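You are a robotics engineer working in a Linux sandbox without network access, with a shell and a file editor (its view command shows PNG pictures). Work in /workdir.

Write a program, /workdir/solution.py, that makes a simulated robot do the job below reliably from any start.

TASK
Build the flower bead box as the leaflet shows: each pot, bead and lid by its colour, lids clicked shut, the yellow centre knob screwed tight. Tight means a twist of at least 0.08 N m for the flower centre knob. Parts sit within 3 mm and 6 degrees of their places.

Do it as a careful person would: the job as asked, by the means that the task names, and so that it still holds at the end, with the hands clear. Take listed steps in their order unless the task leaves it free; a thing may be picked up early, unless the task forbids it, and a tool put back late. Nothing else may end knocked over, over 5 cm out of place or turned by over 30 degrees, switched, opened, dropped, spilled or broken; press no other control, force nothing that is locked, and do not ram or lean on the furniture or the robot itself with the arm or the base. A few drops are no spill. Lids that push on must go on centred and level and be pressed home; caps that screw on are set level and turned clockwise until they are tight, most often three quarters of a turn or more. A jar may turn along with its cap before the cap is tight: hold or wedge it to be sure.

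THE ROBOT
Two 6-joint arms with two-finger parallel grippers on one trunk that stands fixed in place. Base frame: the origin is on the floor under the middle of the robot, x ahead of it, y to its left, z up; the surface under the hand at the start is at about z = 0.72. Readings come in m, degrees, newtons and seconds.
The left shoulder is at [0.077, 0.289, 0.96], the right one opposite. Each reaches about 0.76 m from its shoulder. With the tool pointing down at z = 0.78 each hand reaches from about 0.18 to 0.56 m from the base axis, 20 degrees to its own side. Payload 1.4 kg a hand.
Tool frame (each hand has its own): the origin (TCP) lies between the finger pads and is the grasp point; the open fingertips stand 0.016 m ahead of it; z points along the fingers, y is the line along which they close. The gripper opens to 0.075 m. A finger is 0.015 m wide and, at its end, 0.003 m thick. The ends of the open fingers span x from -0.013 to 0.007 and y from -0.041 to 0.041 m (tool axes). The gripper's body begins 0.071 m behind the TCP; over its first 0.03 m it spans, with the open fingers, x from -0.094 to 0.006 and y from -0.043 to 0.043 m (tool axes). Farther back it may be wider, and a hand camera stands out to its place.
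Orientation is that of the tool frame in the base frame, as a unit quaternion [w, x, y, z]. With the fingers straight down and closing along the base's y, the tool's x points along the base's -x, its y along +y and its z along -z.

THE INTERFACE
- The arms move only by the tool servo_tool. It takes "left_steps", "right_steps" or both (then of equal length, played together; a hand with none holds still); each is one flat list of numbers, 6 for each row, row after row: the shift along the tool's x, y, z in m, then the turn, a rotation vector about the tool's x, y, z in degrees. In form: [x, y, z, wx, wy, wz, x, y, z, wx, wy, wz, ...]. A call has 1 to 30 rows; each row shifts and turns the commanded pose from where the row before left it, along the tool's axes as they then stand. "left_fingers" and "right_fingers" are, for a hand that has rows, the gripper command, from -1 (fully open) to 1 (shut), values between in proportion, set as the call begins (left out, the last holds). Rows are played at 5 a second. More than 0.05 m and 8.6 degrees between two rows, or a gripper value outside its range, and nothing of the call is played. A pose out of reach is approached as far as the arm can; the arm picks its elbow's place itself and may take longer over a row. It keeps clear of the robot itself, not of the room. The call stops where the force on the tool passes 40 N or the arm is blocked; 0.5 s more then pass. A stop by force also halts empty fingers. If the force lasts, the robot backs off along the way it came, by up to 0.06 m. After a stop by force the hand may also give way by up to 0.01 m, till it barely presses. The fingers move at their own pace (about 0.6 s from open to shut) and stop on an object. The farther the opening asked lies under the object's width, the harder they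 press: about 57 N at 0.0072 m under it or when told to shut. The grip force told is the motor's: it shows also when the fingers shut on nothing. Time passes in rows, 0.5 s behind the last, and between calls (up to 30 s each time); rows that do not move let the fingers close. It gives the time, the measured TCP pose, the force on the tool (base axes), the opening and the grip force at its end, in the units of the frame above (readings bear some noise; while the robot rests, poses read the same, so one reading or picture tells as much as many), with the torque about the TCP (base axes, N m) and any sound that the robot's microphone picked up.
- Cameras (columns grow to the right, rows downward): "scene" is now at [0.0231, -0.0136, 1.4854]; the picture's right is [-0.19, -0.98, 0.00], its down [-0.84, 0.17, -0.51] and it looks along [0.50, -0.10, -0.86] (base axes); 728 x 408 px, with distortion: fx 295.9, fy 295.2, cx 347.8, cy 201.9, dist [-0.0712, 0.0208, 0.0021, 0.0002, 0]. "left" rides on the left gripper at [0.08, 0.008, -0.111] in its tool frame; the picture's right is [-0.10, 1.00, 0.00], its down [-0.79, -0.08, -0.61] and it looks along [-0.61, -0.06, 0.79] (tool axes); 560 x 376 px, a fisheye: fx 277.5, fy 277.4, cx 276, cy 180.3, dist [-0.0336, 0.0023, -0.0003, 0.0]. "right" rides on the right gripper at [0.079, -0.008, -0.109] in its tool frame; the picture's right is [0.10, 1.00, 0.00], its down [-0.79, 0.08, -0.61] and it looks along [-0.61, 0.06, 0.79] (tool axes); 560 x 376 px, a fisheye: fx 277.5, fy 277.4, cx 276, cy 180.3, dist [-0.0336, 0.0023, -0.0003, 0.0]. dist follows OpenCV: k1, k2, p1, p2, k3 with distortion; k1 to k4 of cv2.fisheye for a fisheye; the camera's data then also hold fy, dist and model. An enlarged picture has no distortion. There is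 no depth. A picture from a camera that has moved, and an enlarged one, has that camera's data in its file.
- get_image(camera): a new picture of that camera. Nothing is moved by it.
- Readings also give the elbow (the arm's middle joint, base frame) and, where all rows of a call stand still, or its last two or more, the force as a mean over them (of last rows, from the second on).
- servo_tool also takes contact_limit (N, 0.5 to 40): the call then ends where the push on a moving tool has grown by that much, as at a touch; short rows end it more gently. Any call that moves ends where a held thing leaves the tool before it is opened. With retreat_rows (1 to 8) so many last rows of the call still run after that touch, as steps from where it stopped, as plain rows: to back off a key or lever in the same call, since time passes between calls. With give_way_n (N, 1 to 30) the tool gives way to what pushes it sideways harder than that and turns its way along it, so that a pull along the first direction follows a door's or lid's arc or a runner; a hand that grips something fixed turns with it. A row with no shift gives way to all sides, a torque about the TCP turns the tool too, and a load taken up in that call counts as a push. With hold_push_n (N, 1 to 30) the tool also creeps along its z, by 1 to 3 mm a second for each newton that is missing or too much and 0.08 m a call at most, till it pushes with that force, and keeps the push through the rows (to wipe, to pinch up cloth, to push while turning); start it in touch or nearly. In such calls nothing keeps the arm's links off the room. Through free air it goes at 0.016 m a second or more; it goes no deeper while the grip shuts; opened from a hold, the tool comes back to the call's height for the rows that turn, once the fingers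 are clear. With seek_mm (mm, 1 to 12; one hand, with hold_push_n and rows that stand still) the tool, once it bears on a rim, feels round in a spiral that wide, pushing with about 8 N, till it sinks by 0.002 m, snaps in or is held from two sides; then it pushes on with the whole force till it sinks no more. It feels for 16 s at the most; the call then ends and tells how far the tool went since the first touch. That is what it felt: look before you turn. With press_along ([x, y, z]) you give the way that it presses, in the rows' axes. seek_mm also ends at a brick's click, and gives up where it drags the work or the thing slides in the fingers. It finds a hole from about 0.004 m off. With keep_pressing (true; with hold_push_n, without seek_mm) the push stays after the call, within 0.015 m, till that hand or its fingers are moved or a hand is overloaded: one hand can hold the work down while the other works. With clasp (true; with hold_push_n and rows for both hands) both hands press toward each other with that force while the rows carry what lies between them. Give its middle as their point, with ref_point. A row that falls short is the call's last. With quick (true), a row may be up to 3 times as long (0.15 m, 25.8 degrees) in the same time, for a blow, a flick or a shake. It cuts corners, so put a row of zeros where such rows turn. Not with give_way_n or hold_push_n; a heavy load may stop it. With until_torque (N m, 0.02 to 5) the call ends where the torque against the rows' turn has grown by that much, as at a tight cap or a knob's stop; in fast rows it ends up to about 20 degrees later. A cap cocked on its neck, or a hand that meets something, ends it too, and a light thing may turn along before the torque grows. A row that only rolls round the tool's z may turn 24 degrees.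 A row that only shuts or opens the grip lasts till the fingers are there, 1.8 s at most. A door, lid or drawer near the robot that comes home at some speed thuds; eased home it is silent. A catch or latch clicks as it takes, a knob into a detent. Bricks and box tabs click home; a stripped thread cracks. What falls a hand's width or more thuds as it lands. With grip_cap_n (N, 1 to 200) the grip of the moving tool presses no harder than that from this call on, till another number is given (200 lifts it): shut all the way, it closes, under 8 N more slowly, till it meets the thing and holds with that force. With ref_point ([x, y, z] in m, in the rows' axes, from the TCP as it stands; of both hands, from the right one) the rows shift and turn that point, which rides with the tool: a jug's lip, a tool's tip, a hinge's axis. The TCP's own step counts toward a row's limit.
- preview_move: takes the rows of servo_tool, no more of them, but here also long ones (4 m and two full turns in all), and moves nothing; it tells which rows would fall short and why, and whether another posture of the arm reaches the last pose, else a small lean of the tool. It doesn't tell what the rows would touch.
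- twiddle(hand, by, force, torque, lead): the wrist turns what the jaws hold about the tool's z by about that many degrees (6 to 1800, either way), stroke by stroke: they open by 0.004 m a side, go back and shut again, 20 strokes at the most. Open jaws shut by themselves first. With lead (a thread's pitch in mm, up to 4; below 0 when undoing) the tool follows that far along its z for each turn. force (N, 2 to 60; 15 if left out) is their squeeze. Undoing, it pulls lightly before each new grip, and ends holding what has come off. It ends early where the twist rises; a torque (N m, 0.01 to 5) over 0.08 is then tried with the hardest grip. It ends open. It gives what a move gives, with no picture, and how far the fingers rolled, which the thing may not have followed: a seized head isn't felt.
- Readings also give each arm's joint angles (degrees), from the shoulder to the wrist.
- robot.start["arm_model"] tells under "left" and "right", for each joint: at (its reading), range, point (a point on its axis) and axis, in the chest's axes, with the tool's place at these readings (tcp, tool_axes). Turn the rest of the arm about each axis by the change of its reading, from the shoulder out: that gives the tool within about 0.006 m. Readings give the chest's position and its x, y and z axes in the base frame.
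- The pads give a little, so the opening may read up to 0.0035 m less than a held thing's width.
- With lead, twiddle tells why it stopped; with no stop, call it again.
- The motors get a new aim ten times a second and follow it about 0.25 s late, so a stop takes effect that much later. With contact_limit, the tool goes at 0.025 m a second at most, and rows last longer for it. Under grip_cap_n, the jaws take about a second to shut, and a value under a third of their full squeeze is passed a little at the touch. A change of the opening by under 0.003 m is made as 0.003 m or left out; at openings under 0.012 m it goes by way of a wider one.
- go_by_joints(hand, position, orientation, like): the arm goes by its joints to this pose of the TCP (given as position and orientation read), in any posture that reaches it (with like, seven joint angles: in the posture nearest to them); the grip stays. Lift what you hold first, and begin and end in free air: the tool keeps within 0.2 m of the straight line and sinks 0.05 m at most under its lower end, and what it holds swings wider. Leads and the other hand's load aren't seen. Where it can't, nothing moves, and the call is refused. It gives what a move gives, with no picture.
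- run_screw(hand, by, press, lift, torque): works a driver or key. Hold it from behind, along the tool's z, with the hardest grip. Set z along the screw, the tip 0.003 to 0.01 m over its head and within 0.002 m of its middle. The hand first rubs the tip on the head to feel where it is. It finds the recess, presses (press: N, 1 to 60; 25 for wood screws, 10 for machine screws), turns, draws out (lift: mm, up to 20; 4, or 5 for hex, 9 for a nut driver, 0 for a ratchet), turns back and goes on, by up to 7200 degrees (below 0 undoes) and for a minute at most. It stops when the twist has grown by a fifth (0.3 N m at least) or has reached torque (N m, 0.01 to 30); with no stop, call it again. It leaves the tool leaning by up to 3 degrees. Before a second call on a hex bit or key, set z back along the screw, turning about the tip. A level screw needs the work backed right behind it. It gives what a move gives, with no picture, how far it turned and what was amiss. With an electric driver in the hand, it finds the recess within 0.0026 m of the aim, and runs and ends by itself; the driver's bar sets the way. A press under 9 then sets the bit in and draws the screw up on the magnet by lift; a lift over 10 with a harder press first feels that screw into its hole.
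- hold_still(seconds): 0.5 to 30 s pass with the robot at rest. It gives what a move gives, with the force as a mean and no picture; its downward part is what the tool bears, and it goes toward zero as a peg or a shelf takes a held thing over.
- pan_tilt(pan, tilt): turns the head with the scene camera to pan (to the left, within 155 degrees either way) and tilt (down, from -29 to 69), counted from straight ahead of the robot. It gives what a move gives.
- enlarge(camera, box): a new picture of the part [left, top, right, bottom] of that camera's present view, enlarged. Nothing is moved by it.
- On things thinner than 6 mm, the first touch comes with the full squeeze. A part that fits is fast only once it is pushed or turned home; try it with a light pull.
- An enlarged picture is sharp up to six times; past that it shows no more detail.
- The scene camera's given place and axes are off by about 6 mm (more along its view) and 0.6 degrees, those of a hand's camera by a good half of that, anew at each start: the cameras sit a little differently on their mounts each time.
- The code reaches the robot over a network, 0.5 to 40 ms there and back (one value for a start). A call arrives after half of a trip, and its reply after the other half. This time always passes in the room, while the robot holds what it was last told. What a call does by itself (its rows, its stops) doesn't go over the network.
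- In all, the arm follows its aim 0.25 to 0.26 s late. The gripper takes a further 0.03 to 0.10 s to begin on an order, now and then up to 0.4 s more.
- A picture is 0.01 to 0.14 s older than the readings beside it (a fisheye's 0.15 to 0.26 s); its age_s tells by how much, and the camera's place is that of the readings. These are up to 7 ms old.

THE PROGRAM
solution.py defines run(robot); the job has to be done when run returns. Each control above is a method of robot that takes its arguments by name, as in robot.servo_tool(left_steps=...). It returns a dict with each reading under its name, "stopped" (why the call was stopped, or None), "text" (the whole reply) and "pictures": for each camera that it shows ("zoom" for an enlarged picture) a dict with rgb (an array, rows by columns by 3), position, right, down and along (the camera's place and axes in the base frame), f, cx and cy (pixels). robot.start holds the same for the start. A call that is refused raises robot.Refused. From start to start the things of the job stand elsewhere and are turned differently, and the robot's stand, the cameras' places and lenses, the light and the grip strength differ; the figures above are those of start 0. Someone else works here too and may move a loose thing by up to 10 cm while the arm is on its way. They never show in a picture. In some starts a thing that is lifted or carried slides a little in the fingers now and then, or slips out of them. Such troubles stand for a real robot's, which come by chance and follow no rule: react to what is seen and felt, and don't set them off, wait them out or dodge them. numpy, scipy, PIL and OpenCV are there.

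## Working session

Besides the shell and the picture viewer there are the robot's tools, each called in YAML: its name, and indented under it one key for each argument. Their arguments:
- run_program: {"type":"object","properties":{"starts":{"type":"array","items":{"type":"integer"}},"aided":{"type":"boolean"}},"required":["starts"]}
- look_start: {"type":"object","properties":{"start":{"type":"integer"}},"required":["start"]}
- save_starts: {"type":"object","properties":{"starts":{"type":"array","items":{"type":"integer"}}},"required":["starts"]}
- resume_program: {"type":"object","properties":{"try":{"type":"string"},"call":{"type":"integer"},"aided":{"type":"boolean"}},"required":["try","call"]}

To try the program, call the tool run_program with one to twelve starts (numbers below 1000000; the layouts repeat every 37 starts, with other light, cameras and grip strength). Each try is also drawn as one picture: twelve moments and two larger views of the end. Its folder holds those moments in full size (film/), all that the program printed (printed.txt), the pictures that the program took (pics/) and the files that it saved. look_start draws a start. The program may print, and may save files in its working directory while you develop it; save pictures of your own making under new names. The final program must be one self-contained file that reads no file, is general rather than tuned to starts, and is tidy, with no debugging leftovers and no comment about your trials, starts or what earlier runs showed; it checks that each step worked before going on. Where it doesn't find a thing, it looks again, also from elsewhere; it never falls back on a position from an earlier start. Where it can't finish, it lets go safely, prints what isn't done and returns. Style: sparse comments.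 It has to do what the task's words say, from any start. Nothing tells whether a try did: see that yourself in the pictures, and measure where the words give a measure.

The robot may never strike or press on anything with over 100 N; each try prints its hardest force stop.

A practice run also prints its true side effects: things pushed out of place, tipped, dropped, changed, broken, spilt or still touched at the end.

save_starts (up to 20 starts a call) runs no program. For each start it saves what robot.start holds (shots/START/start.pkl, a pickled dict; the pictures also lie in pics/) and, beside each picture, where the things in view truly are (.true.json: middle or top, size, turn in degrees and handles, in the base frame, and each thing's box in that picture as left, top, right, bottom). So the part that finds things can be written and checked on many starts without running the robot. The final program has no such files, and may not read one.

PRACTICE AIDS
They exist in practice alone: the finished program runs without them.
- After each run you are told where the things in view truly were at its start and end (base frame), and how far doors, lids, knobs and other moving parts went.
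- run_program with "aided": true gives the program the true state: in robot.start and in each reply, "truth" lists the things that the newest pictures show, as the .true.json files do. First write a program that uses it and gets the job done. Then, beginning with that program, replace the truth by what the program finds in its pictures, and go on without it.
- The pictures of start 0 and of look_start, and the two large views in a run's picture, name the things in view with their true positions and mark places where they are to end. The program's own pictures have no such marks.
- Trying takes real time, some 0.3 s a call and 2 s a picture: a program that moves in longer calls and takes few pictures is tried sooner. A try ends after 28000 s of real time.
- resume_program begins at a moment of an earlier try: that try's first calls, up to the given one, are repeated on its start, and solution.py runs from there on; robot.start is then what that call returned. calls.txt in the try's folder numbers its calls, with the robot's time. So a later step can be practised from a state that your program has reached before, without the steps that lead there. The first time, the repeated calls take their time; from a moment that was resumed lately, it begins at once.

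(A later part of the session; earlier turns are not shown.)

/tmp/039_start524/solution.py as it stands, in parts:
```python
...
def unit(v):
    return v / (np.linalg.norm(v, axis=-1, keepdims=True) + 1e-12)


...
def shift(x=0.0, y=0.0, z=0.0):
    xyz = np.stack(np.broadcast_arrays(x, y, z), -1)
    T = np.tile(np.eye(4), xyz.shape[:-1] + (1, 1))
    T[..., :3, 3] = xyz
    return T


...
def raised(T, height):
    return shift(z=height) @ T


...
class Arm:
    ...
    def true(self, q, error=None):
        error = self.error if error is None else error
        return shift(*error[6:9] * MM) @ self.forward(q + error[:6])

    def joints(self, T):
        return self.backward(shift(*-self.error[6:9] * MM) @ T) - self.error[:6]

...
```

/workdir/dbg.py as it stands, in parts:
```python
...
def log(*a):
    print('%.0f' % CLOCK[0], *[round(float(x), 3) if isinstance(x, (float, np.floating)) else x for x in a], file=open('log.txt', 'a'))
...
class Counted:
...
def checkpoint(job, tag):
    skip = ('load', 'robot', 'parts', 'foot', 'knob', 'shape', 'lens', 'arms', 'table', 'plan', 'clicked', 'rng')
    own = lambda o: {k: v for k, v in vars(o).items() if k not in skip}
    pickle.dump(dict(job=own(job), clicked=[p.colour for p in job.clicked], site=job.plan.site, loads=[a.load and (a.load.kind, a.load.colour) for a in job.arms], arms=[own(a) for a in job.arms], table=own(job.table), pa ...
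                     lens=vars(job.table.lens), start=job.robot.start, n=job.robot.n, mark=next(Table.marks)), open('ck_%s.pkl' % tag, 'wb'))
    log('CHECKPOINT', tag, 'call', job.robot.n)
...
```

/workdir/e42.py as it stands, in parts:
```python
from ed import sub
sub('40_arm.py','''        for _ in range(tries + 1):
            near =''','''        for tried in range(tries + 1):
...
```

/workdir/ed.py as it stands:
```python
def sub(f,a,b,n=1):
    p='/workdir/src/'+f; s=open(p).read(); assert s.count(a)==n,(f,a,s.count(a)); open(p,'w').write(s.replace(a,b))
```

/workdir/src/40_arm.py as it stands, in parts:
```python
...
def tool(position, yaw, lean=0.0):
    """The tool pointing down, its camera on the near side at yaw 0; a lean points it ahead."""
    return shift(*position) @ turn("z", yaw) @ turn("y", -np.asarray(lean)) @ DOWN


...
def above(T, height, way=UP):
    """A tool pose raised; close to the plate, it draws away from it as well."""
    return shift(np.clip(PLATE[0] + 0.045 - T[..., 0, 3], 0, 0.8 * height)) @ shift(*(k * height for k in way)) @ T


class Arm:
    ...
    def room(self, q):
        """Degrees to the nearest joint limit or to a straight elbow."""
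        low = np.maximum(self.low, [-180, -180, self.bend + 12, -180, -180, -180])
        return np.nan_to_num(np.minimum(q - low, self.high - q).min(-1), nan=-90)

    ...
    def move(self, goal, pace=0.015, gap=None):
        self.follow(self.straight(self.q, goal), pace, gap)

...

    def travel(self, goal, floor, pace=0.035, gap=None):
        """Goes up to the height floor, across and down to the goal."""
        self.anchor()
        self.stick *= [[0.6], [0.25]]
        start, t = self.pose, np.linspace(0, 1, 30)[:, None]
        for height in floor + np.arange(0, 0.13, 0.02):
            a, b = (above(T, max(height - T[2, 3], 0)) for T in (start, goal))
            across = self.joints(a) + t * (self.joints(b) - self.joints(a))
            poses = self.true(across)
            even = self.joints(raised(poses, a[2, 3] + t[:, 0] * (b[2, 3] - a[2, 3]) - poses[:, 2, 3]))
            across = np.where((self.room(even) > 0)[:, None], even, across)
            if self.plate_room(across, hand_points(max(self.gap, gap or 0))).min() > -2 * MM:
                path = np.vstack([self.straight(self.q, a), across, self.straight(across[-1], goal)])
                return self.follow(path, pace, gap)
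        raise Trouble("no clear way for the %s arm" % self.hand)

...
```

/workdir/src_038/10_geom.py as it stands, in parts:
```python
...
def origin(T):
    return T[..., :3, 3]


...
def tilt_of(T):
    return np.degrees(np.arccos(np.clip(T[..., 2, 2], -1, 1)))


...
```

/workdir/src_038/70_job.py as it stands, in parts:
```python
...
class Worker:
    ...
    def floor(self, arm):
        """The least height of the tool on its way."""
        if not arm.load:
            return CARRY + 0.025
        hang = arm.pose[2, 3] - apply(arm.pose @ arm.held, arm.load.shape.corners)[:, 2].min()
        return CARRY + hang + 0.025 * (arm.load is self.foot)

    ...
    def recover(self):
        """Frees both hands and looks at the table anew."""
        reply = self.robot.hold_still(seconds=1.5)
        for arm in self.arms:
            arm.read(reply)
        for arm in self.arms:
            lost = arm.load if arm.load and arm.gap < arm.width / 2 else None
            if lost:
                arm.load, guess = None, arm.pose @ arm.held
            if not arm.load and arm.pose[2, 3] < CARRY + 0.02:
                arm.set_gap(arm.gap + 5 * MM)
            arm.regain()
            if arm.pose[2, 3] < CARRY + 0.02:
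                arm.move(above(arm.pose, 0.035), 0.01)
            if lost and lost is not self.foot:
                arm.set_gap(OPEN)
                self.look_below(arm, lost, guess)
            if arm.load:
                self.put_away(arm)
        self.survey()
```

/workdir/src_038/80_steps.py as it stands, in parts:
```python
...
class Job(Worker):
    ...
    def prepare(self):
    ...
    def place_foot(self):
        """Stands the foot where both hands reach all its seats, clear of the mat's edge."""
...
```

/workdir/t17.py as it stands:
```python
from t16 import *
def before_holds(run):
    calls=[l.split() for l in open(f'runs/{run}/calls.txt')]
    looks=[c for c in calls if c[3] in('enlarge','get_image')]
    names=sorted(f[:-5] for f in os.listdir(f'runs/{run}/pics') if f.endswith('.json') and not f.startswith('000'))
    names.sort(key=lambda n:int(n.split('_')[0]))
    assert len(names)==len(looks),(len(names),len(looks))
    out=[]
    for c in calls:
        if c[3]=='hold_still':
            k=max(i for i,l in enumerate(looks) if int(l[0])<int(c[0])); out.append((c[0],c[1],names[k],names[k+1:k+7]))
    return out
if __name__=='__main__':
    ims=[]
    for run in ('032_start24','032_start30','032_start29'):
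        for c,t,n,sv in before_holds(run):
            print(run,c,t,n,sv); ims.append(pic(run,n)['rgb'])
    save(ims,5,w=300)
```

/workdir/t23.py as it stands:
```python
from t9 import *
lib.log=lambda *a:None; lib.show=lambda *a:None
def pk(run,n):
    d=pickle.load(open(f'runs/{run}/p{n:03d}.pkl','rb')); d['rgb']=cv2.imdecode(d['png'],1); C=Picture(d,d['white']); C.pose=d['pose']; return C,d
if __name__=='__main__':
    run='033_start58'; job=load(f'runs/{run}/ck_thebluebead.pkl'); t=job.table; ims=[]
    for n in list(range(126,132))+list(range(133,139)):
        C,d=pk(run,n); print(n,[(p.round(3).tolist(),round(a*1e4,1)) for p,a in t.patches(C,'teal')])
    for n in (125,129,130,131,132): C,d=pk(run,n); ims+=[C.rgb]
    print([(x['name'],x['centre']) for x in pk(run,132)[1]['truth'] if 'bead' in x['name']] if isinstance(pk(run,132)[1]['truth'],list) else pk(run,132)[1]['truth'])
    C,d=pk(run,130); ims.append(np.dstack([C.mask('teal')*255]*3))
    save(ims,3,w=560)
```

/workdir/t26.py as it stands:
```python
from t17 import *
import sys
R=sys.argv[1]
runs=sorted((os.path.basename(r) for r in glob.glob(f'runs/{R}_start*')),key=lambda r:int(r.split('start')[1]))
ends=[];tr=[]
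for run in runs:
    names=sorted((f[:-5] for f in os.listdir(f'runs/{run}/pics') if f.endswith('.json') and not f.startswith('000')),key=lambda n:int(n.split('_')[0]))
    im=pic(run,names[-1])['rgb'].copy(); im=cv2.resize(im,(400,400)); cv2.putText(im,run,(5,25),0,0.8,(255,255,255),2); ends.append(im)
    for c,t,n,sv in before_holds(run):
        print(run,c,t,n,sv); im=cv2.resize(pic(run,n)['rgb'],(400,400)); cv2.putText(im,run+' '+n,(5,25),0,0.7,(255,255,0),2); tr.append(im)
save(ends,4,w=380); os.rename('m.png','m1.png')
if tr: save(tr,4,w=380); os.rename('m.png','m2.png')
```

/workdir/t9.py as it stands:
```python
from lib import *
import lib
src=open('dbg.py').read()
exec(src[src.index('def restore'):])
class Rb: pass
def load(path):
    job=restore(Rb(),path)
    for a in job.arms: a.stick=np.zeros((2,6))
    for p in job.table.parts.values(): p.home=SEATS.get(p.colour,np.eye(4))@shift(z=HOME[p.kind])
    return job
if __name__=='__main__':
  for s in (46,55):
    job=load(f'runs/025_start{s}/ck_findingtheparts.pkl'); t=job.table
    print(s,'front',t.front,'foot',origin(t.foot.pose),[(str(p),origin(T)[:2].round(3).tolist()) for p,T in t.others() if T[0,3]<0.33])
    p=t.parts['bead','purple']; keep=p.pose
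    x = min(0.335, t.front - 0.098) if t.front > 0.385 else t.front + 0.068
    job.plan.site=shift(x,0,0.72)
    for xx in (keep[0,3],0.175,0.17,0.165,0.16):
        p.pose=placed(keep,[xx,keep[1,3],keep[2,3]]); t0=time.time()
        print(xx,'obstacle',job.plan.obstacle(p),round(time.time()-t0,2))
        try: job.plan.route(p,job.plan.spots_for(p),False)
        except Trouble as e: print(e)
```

View /workdir/m.png

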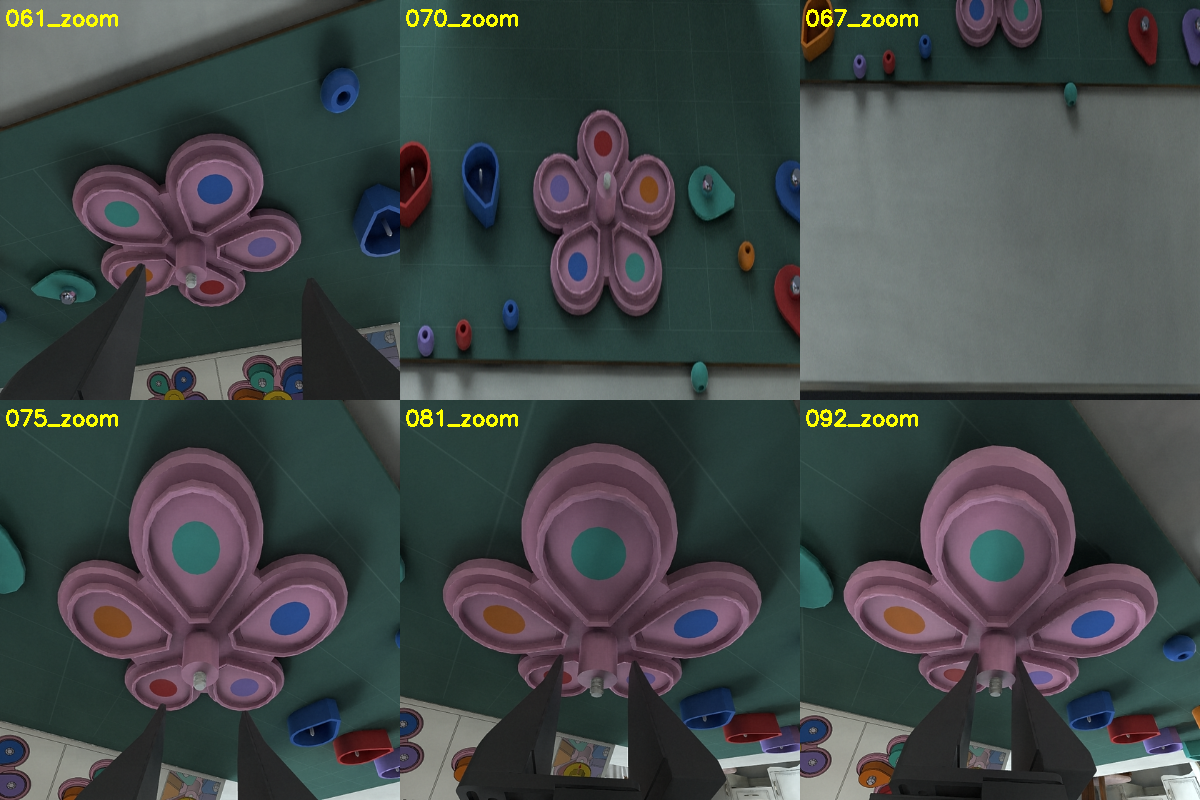

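```bash
cd /workdir; cat build.py; cat > drv12.py <<'EOF'

T0 = time.time()
def run(robot):
    robot = Counted(robot)
    job = Job(robot)
    try:
        for _ in range(3):
            try:
                job.prepare(); break
            except Trouble as trouble:
                print(trouble); job.recover()
        job.place_foot()
        print('foot placed')
    except (Trouble, robot.Refused) as trouble:
        print("Stopped: %s." % trouble)
        checkpoint(job, 'trouble')
        for arm in job.arms:
            if arm.load: print(arm.hand, arm.q, origin(arm.pose), tilt_of(arm.pose), job.floor(arm), arm.room(arm.q), arm.bend)
    except Exception:
        print(traceback.format_exc()[-900:]); log(traceback.format_exc())
EOF
python3 build.py drv12.py
```

```text
import glob,sys
src='\n\n'.join(open(f).read() for f in sorted(glob.glob('/workdir/src/*.py')))
if len(sys.argv)>1 and sys.argv[1]=='final':
    src=''.join(l for l in src.splitlines(True) if not l.rstrip().endswith('#D'))
else:
    src+='\n\n'+open('/workdir/dbg.py').read()+(open(sys.argv[1]).read() if len(sys.argv)>1 else '')
open('/workdir/solution.py','w').write(src); compile(src,'s','exec'); print(len(src.splitlines()),'lines')
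1886 lines
```

run_program:
  starts: [524]
  aided: true

```text
start 524: the program ran to its end; ended at 179 s after 129 calls; force stops 0; side effects: none; picture: runs/040_start524/film.png
truly, at the start (base frame, m): flower box foot middle [0.576, -0.08, 0.751], turned -90.0 degrees; round bead middle [0.469, 0.09, 0.734], turned -173.0 degrees; petal pot middle [0.5, 0.203, 0.738], turned -120.0 degrees; petal pot middle [0.585, 0.246, 0.738], turned -50.0 degrees; round bead middle [0.535, -0.252, 0.734], turned -7.0 degrees; round bead middle [0.442, -0.186, 0.729], turned 95.0 degrees; petal pot middle [0.589, 0.162, 0.738], turned -105.0 degrees; petal pot middle [0.589, 0.073, 0.738], turned -70.0 degrees; round bead middle [0.485, 0.035, 0.734], turned -90.0 degrees; petal pot middle [0.566, 0.342, 0.738], turned 36.0 degrees; round bead middle [0.464, 0.134, 0.734], turned 15.0 degrees; petal lid middle [0.499, -0.307, 0.738], turned -75.0 degrees; petal lid middle [0.589, -0.403, 0.738], turned 83.0 degrees; petal lid middle [0.588, -0.215, 0.738], turned -11.0 degrees; petal lid middle [0.59, -0.323, 0.738], turned -65.0 degrees; petal lid middle [0.499, -0.388, 0.738], turned -110.0 degrees
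truly, at the end (base frame, m): flower box foot middle [0.339, -0.006, 0.745], turned -91.0 degrees; round bead middle [0.469, 0.09, 0.734], turned -173.0 degrees; petal pot middle [0.5, 0.203, 0.738], turned -120.0 degrees; petal pot middle [0.585, 0.246, 0.738], turned -50.0 degrees; round bead middle [0.535, -0.252, 0.734], turned -7.0 degrees; round bead middle [0.442, -0.186, 0.729], turned 95.0 degrees; petal pot middle [0.589, 0.162, 0.738], turned -105.0 degrees; petal pot middle [0.589, 0.073, 0.738], turned -70.0 degrees; round bead middle [0.485, 0.035, 0.734], turned -90.0 degrees; petal pot middle [0.566, 0.342, 0.738], turned 36.0 degrees; round bead middle [0.464, 0.134, 0.734], turned 15.0 degrees; petal lid middle [0.499, -0.307, 0.738], turned -75.0 degrees; petal lid middle [0.589, -0.403, 0.738], turned 83.0 degrees; petal lid middle [0.588, -0.215, 0.738], turned -11.0 degrees; petal lid middle [0.59, -0.323, 0.738], turned -65.0 degrees; petal lid middle [0.499, -0.388, 0.738], turned -110.0 degrees
foot placed
```

```bash
cd /workdir; cp final_038.py solution.py; grep -n "route\|held\|in hand\|REPLY" runs/040_start524/log.txt | cut -c1-200 | head -20; cat > t33.py <<'EOF'
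from t23 import *
import json
run='040_start524'
n=[int(l.split(' p')[-1].split()[0]) for l in open(f'runs/{run}/log.txt') if 'see held pink foot' in l][0]
C,d=pk(run,n); print(n,d['hand'],d['q'],origin(d['tool']),tilt_of(d['tool']),'cam',d['position'])
job=load('runs/035_start303/ck_thebluepot.pkl'); a=job.arms[d['hand']=='right']; a.error=np.zeros(12)
print('bend',a.bend,a.low,a.high,a.base)
T=a.true(d['q']); print(origin(T))
for h in np.arange(0,0.12,0.01): q=a.joints(raised(T,h)); print(round(T[2,3]+h,3),q.round(1),a.room(q).round(1))
for k in (n-1,n-2): C,d=pk(run,k); print(k,d['q'],origin(d['tool']),tilt_of(d['tool']),'cam',d['position'])
EOF
python3 t33.py
```

```text
114:74 route pink foot 5.556 right grip 30.0 24.0 [0.335 0.    0.72 ] 0.0 True
132:95   see held pink foot p33 q 0.86 [554.7 -84.2 738.1] yaw 0.7 tilt 4.2
133:95   in hand moved along 0.486 across 0.869 [ 0.1 -0.2 -0. ] trust 1.7 gap 23.4
135:101   see held pink foot p34 q 0.821 [323.5  -9.  742. ] yaw 0.9 tilt 2.8
136:101   in hand moved along 0.206 across 0.241 [ 0.1 -0.1  0. ] trust 2.7 gap 23.4
33 right [23.5202 68.9786 43.3218 52.1355 90.6759 -6.223 ] [ 0.5525 -0.0853  0.7788] 160.68147448726498 cam [ 0.4663 -0.1473  0.8604]
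bend 13.740107457462656 [-148.  -88.    2.  -88.    2. -118.] [173. 118. 175.  88. 178. 118.] [ 0.06   -0.3     0.9601]
[ 0.5562 -0.0914  0.7741]
0.774 [23.5 69.  43.3 52.1 90.7 -6.2] 17.6
0.784 [23.5 68.4 42.2 53.8 90.7 -6.2] 16.5
0.794 [23.5 67.9 40.9 55.7 90.7 -6.2] 15.1
0.804 [23.5 67.5 39.3 57.6 90.7 -6.2] 13.6
0.814 [23.5 67.4 37.4 59.7 90.7 -6.2] 11.7
0.824 [23.5 67.4 35.1 62.  90.7 -6.2] 9.4
0.834 [23.5 67.7 32.3 64.5 90.7 -6.2] 6.5
0.844 [23.5 68.4 28.6 67.5 90.7 -6.2] 2.9
0.854 [23.5 69.9 23.2 71.3 90.7 -6.2] -2.5
0.864 [23.5  nan  nan  nan 90.7 -6.2] -90.0
0.874 [23.5  nan  nan  nan 90.7 -6.2] -90.0
0.884 [23.5  nan  nan  nan 90.7 -6.2] -90.0
32 [23.653  69.0349 46.8819 43.972  90.7926 -6.1792] [ 0.5671 -0.078   0.7666] 156.19587802376103 cam [ 0.4748 -0.1425  0.8386]
31 [23.7018 63.8798 45.388  50.8057 90.5092 -4.6651] [ 0.5611 -0.0778  0.8174] 156.34440367565804 cam [ 0.468  -0.1414  0.889 ]
```

```bash
cd /workdir; cat > e43.py <<'EOF'
from ed import sub
sub('40_arm.py','''    def travel(self, goal, floor, pace=0.035, gap=None):
''','''    def lifted(self, T, height):
        """A tool pose raised; at the end of the arm's reach, it draws nearer as well."""
        inward = unit(np.r_[(self.base - origin(T))[:2], 0])
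        poses = shift(*np.outer(inward, np.arange(0, 0.08, 0.004))) @ above(T, height)
        return poses[np.argmax(self.joints(poses)[:, 2] > self.bend + 16)]

    def travel(self, goal, floor, pace=0.035, gap=None):
''')
sub('40_arm.py','a, b = (above(T, max(height - T[2, 3], 0)) for T in (start, goal))','a, b = (self.lifted(T, max(height - T[2, 3], 0)) for T in (start, goal))')
sub('70_job.py','arm.move(above(arm.pose, 0.035), 0.01)','arm.move(arm.lifted(arm.pose, 0.035), 0.01)')
EOF
python3 e43.py; cat > t34.py <<'EOF'
from t23 import *
import warnings; warnings.simplefilter('error')
job=load('runs/035_start303/ck_thebluepot.pkl'); a=job.arms[1]; a.error=np.zeros(12)
a.anchor=lambda:True
def follow(path,pace,gap=None):
    P=a.true(path); print('   finite',np.isfinite(path).all(),'min room',a.room(path).min().round(1),'via',origin(P[11]).round(3),'z across',P[12:42,2,3].min().round(3),P[12:42,2,3].max().round(3),'max step',np.abs(np.diff(path,axis=0)).max().round(1))
a.follow=follow
goal=tool((0.335,0,0.79),40,24)
for q in ([23.5,68.98,43.3,52.1,90.7,-6.2],[23.5,70.5,41,55,90.7,-6.2],[23.5,71,36,66,90.7,-6.2],[23.5,73,28,76,90.7,-6.2],[30,45,80,50,90,0]):
    a.q=np.array(q,float); print(q,origin(a.pose).round(3),tilt_of(a.pose).round(), 'lift',origin(a.lifted(a.pose,0.035)).round(3))
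    for floor in (0.815,0.856,0.87):
        try: a.travel(goal,floor)
        except Trouble as e: print('   ',e)
T=tool((0.3,-0.1,0.75),10,5); print(np.abs(a.lifted(T,0.05)-above(T,0.05)).max())
print(np.isfinite(a.lifted(tool((0.9,-0.1,0.75),10,5),0.05)).all())
EOF
python3 t34.py; python3 build.py final; awk 'length>120' solution.py; python3 -c "import solution; print('ok')"; diff final_038.py solution.py
```

```text
[23.5, 68.98, 43.3, 52.1, 90.7, -6.2] [ 0.557 -0.092  0.774] 164.0 lift [ 0.557 -0.092  0.809]
   finite True min room 11.5 via [ 0.557 -0.092  0.815] z across 0.815 0.815 max step 2.7
   finite True min room 4.1 via [ 0.553 -0.093  0.856] z across 0.856 0.856 max step 3.2
   finite True min room 9.1 via [ 0.545 -0.096  0.87 ] z across 0.87 0.87 max step 2.8
[23.5, 70.5, 41, 55, 90.7, -6.2] [ 0.551 -0.094  0.77 ] 166.0 lift [ 0.551 -0.094  0.805]
   finite True min room 7.9 via [ 0.551 -0.094  0.815] z across 0.815 0.815 max step 2.8
   finite True min room 5.4 via [ 0.544 -0.097  0.856] z across 0.856 0.856 max step 3.0
   finite True min room 5.2 via [ 0.54  -0.099  0.87 ] z across 0.87 0.87 max step 3.1
[23.5, 71, 36, 66, 90.7, -6.2] [ 0.528 -0.104  0.788] 173.0 lift [ 0.524 -0.105  0.823]
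   finite True min room 4.3 via [ 0.528 -0.104  0.815] z across 0.815 0.815 max step 3.0
   finite True min room 7.2 via [ 0.517 -0.109  0.856] z across 0.856 0.856 max step 2.9
   finite True min room 7.0 via [ 0.513 -0.11   0.87 ] z across 0.87 0.87 max step 2.9
[23.5, 73, 28, 76, 90.7, -6.2] [ 0.515 -0.11   0.807] 177.0 lift [ 0.504 -0.114  0.842]
   finite True min room 2.3 via [ 0.511 -0.111  0.815] z across 0.815 0.815 max step 2.8
   finite True min room 2.3 via [ 0.5   -0.116  0.856] z across 0.856 0.856 max step 2.7
   finite True min room 2.3 via [ 0.497 -0.117  0.87 ] z across 0.87 0.87 max step 2.7
[30, 45, 80, 50, 90, 0] [ 0.423 -0.091  0.812] 175.0 lift [ 0.423 -0.091  0.847]
   finite True min room 37.5 via [ 0.423 -0.091  0.815] z across 0.815 0.815 max step 1.2
   finite True min room 29.9 via [ 0.423 -0.091  0.856] z across 0.856 0.856 max step 1.3
   finite True min room 27.2 via [ 0.423 -0.091  0.87 ] z across 0.87 0.87 max step 1.5
0.0
True
1787 lines
ok
720a721,726
>     def lifted(self, T, height):
>         """A tool pose raised; at the end of the arm's reach, it draws nearer as well."""
>         inward = unit(np.r_[(self.base - origin(T))[:2], 0])
>         poses = shift(*np.outer(inward, np.arange(0, 0.08, 0.004))) @ above(T, height)
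>         return poses[np.argmax(self.joints(poses)[:, 2] > self.bend + 16)]
> 
727c733
<             a, b = (above(T, max(height - T[2, 3], 0)) for T in (start, goal))
---
>             a, b = (self.lifted(T, max(height - T[2, 3], 0)) for T in (start, goal))
1456c1462
<                 arm.move(above(arm.pose, 0.035), 0.01)
---
>                 arm.move(arm.lifted(arm.pose, 0.035), 0.01)
Exception ignored in: <_io.FileIO name='runs/035_start303/ck_thebluepot.pkl' mode='rb' closefd=True>
Traceback (most recent call last):
  File "<string>", line 2, in restore
ResourceWarning: unclosed file <_io.BufferedReader name='runs/035_start303/ck_thebluepot.pkl'>
```

```bash
cd /workdir; mv runs/039_start524 /tmp/039_start524; python3 t26.py 039; mv /tmp/039_start524 runs/039_start524
```

```text
039_start521 281 391.4 319_zoom ['323_zoom', '324_zoom', '325_zoom', '326_zoom', '327_zoom', '328_zoom']
039_start521 729 1003.1 783_zoom ['804_zoom', '805_zoom', '806_zoom', '807_zoom', '808_zoom', '809_zoom']
039_start530 126 180.8 146_zoom ['156_zoom', '157_zoom', '158_zoom', '159_zoom', '160_zoom', '161_zoom']
039_start533 267 392.2 303_zoom ['310_zoom', '311_zoom', '312_zoom', '313_zoom', '314_zoom', '315_zoom']
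039_start545 37 48.2 042_zoom ['044_zoom', '045_zoom', '046_zoom', '047_zoom', '048_zoom', '049_zoom']
039_start549 205 285.8 236_zoom ['243_zoom', '244_zoom', '245_zoom', '246_zoom', '247_zoom', '248_zoom']
```

View /workdir/m1.png

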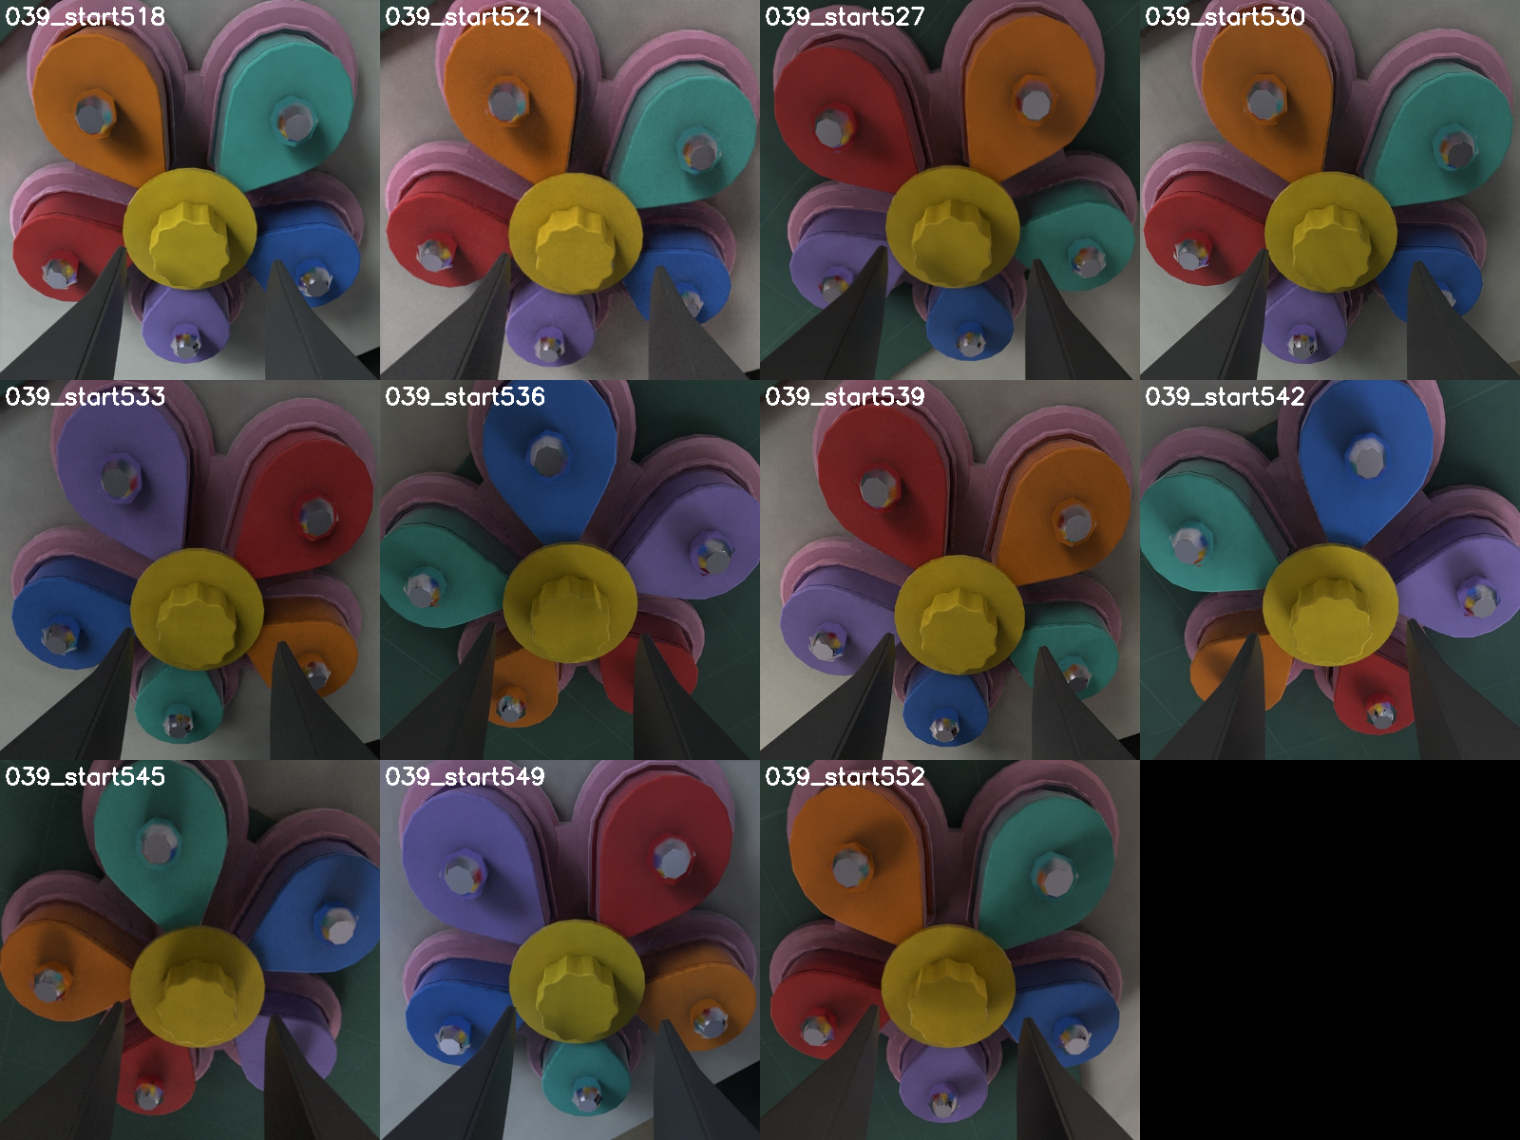

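View /workdir/m2.png

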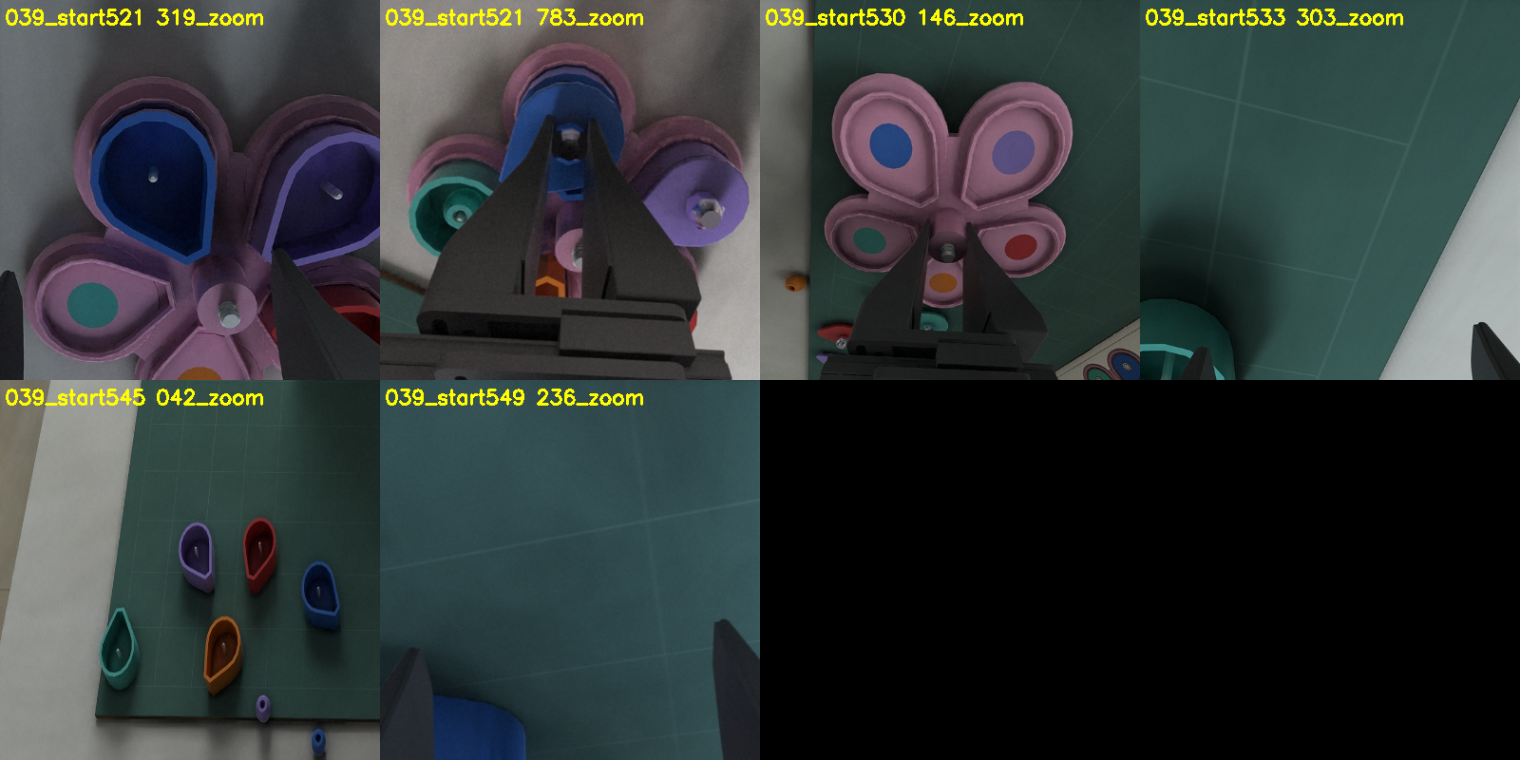

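```bash
cd /workdir; cp solution.py final_041.py; cp -r src src_041; grep -c "#D\|keep_picture\|checkpoint" solution.py
```

```text
0
```

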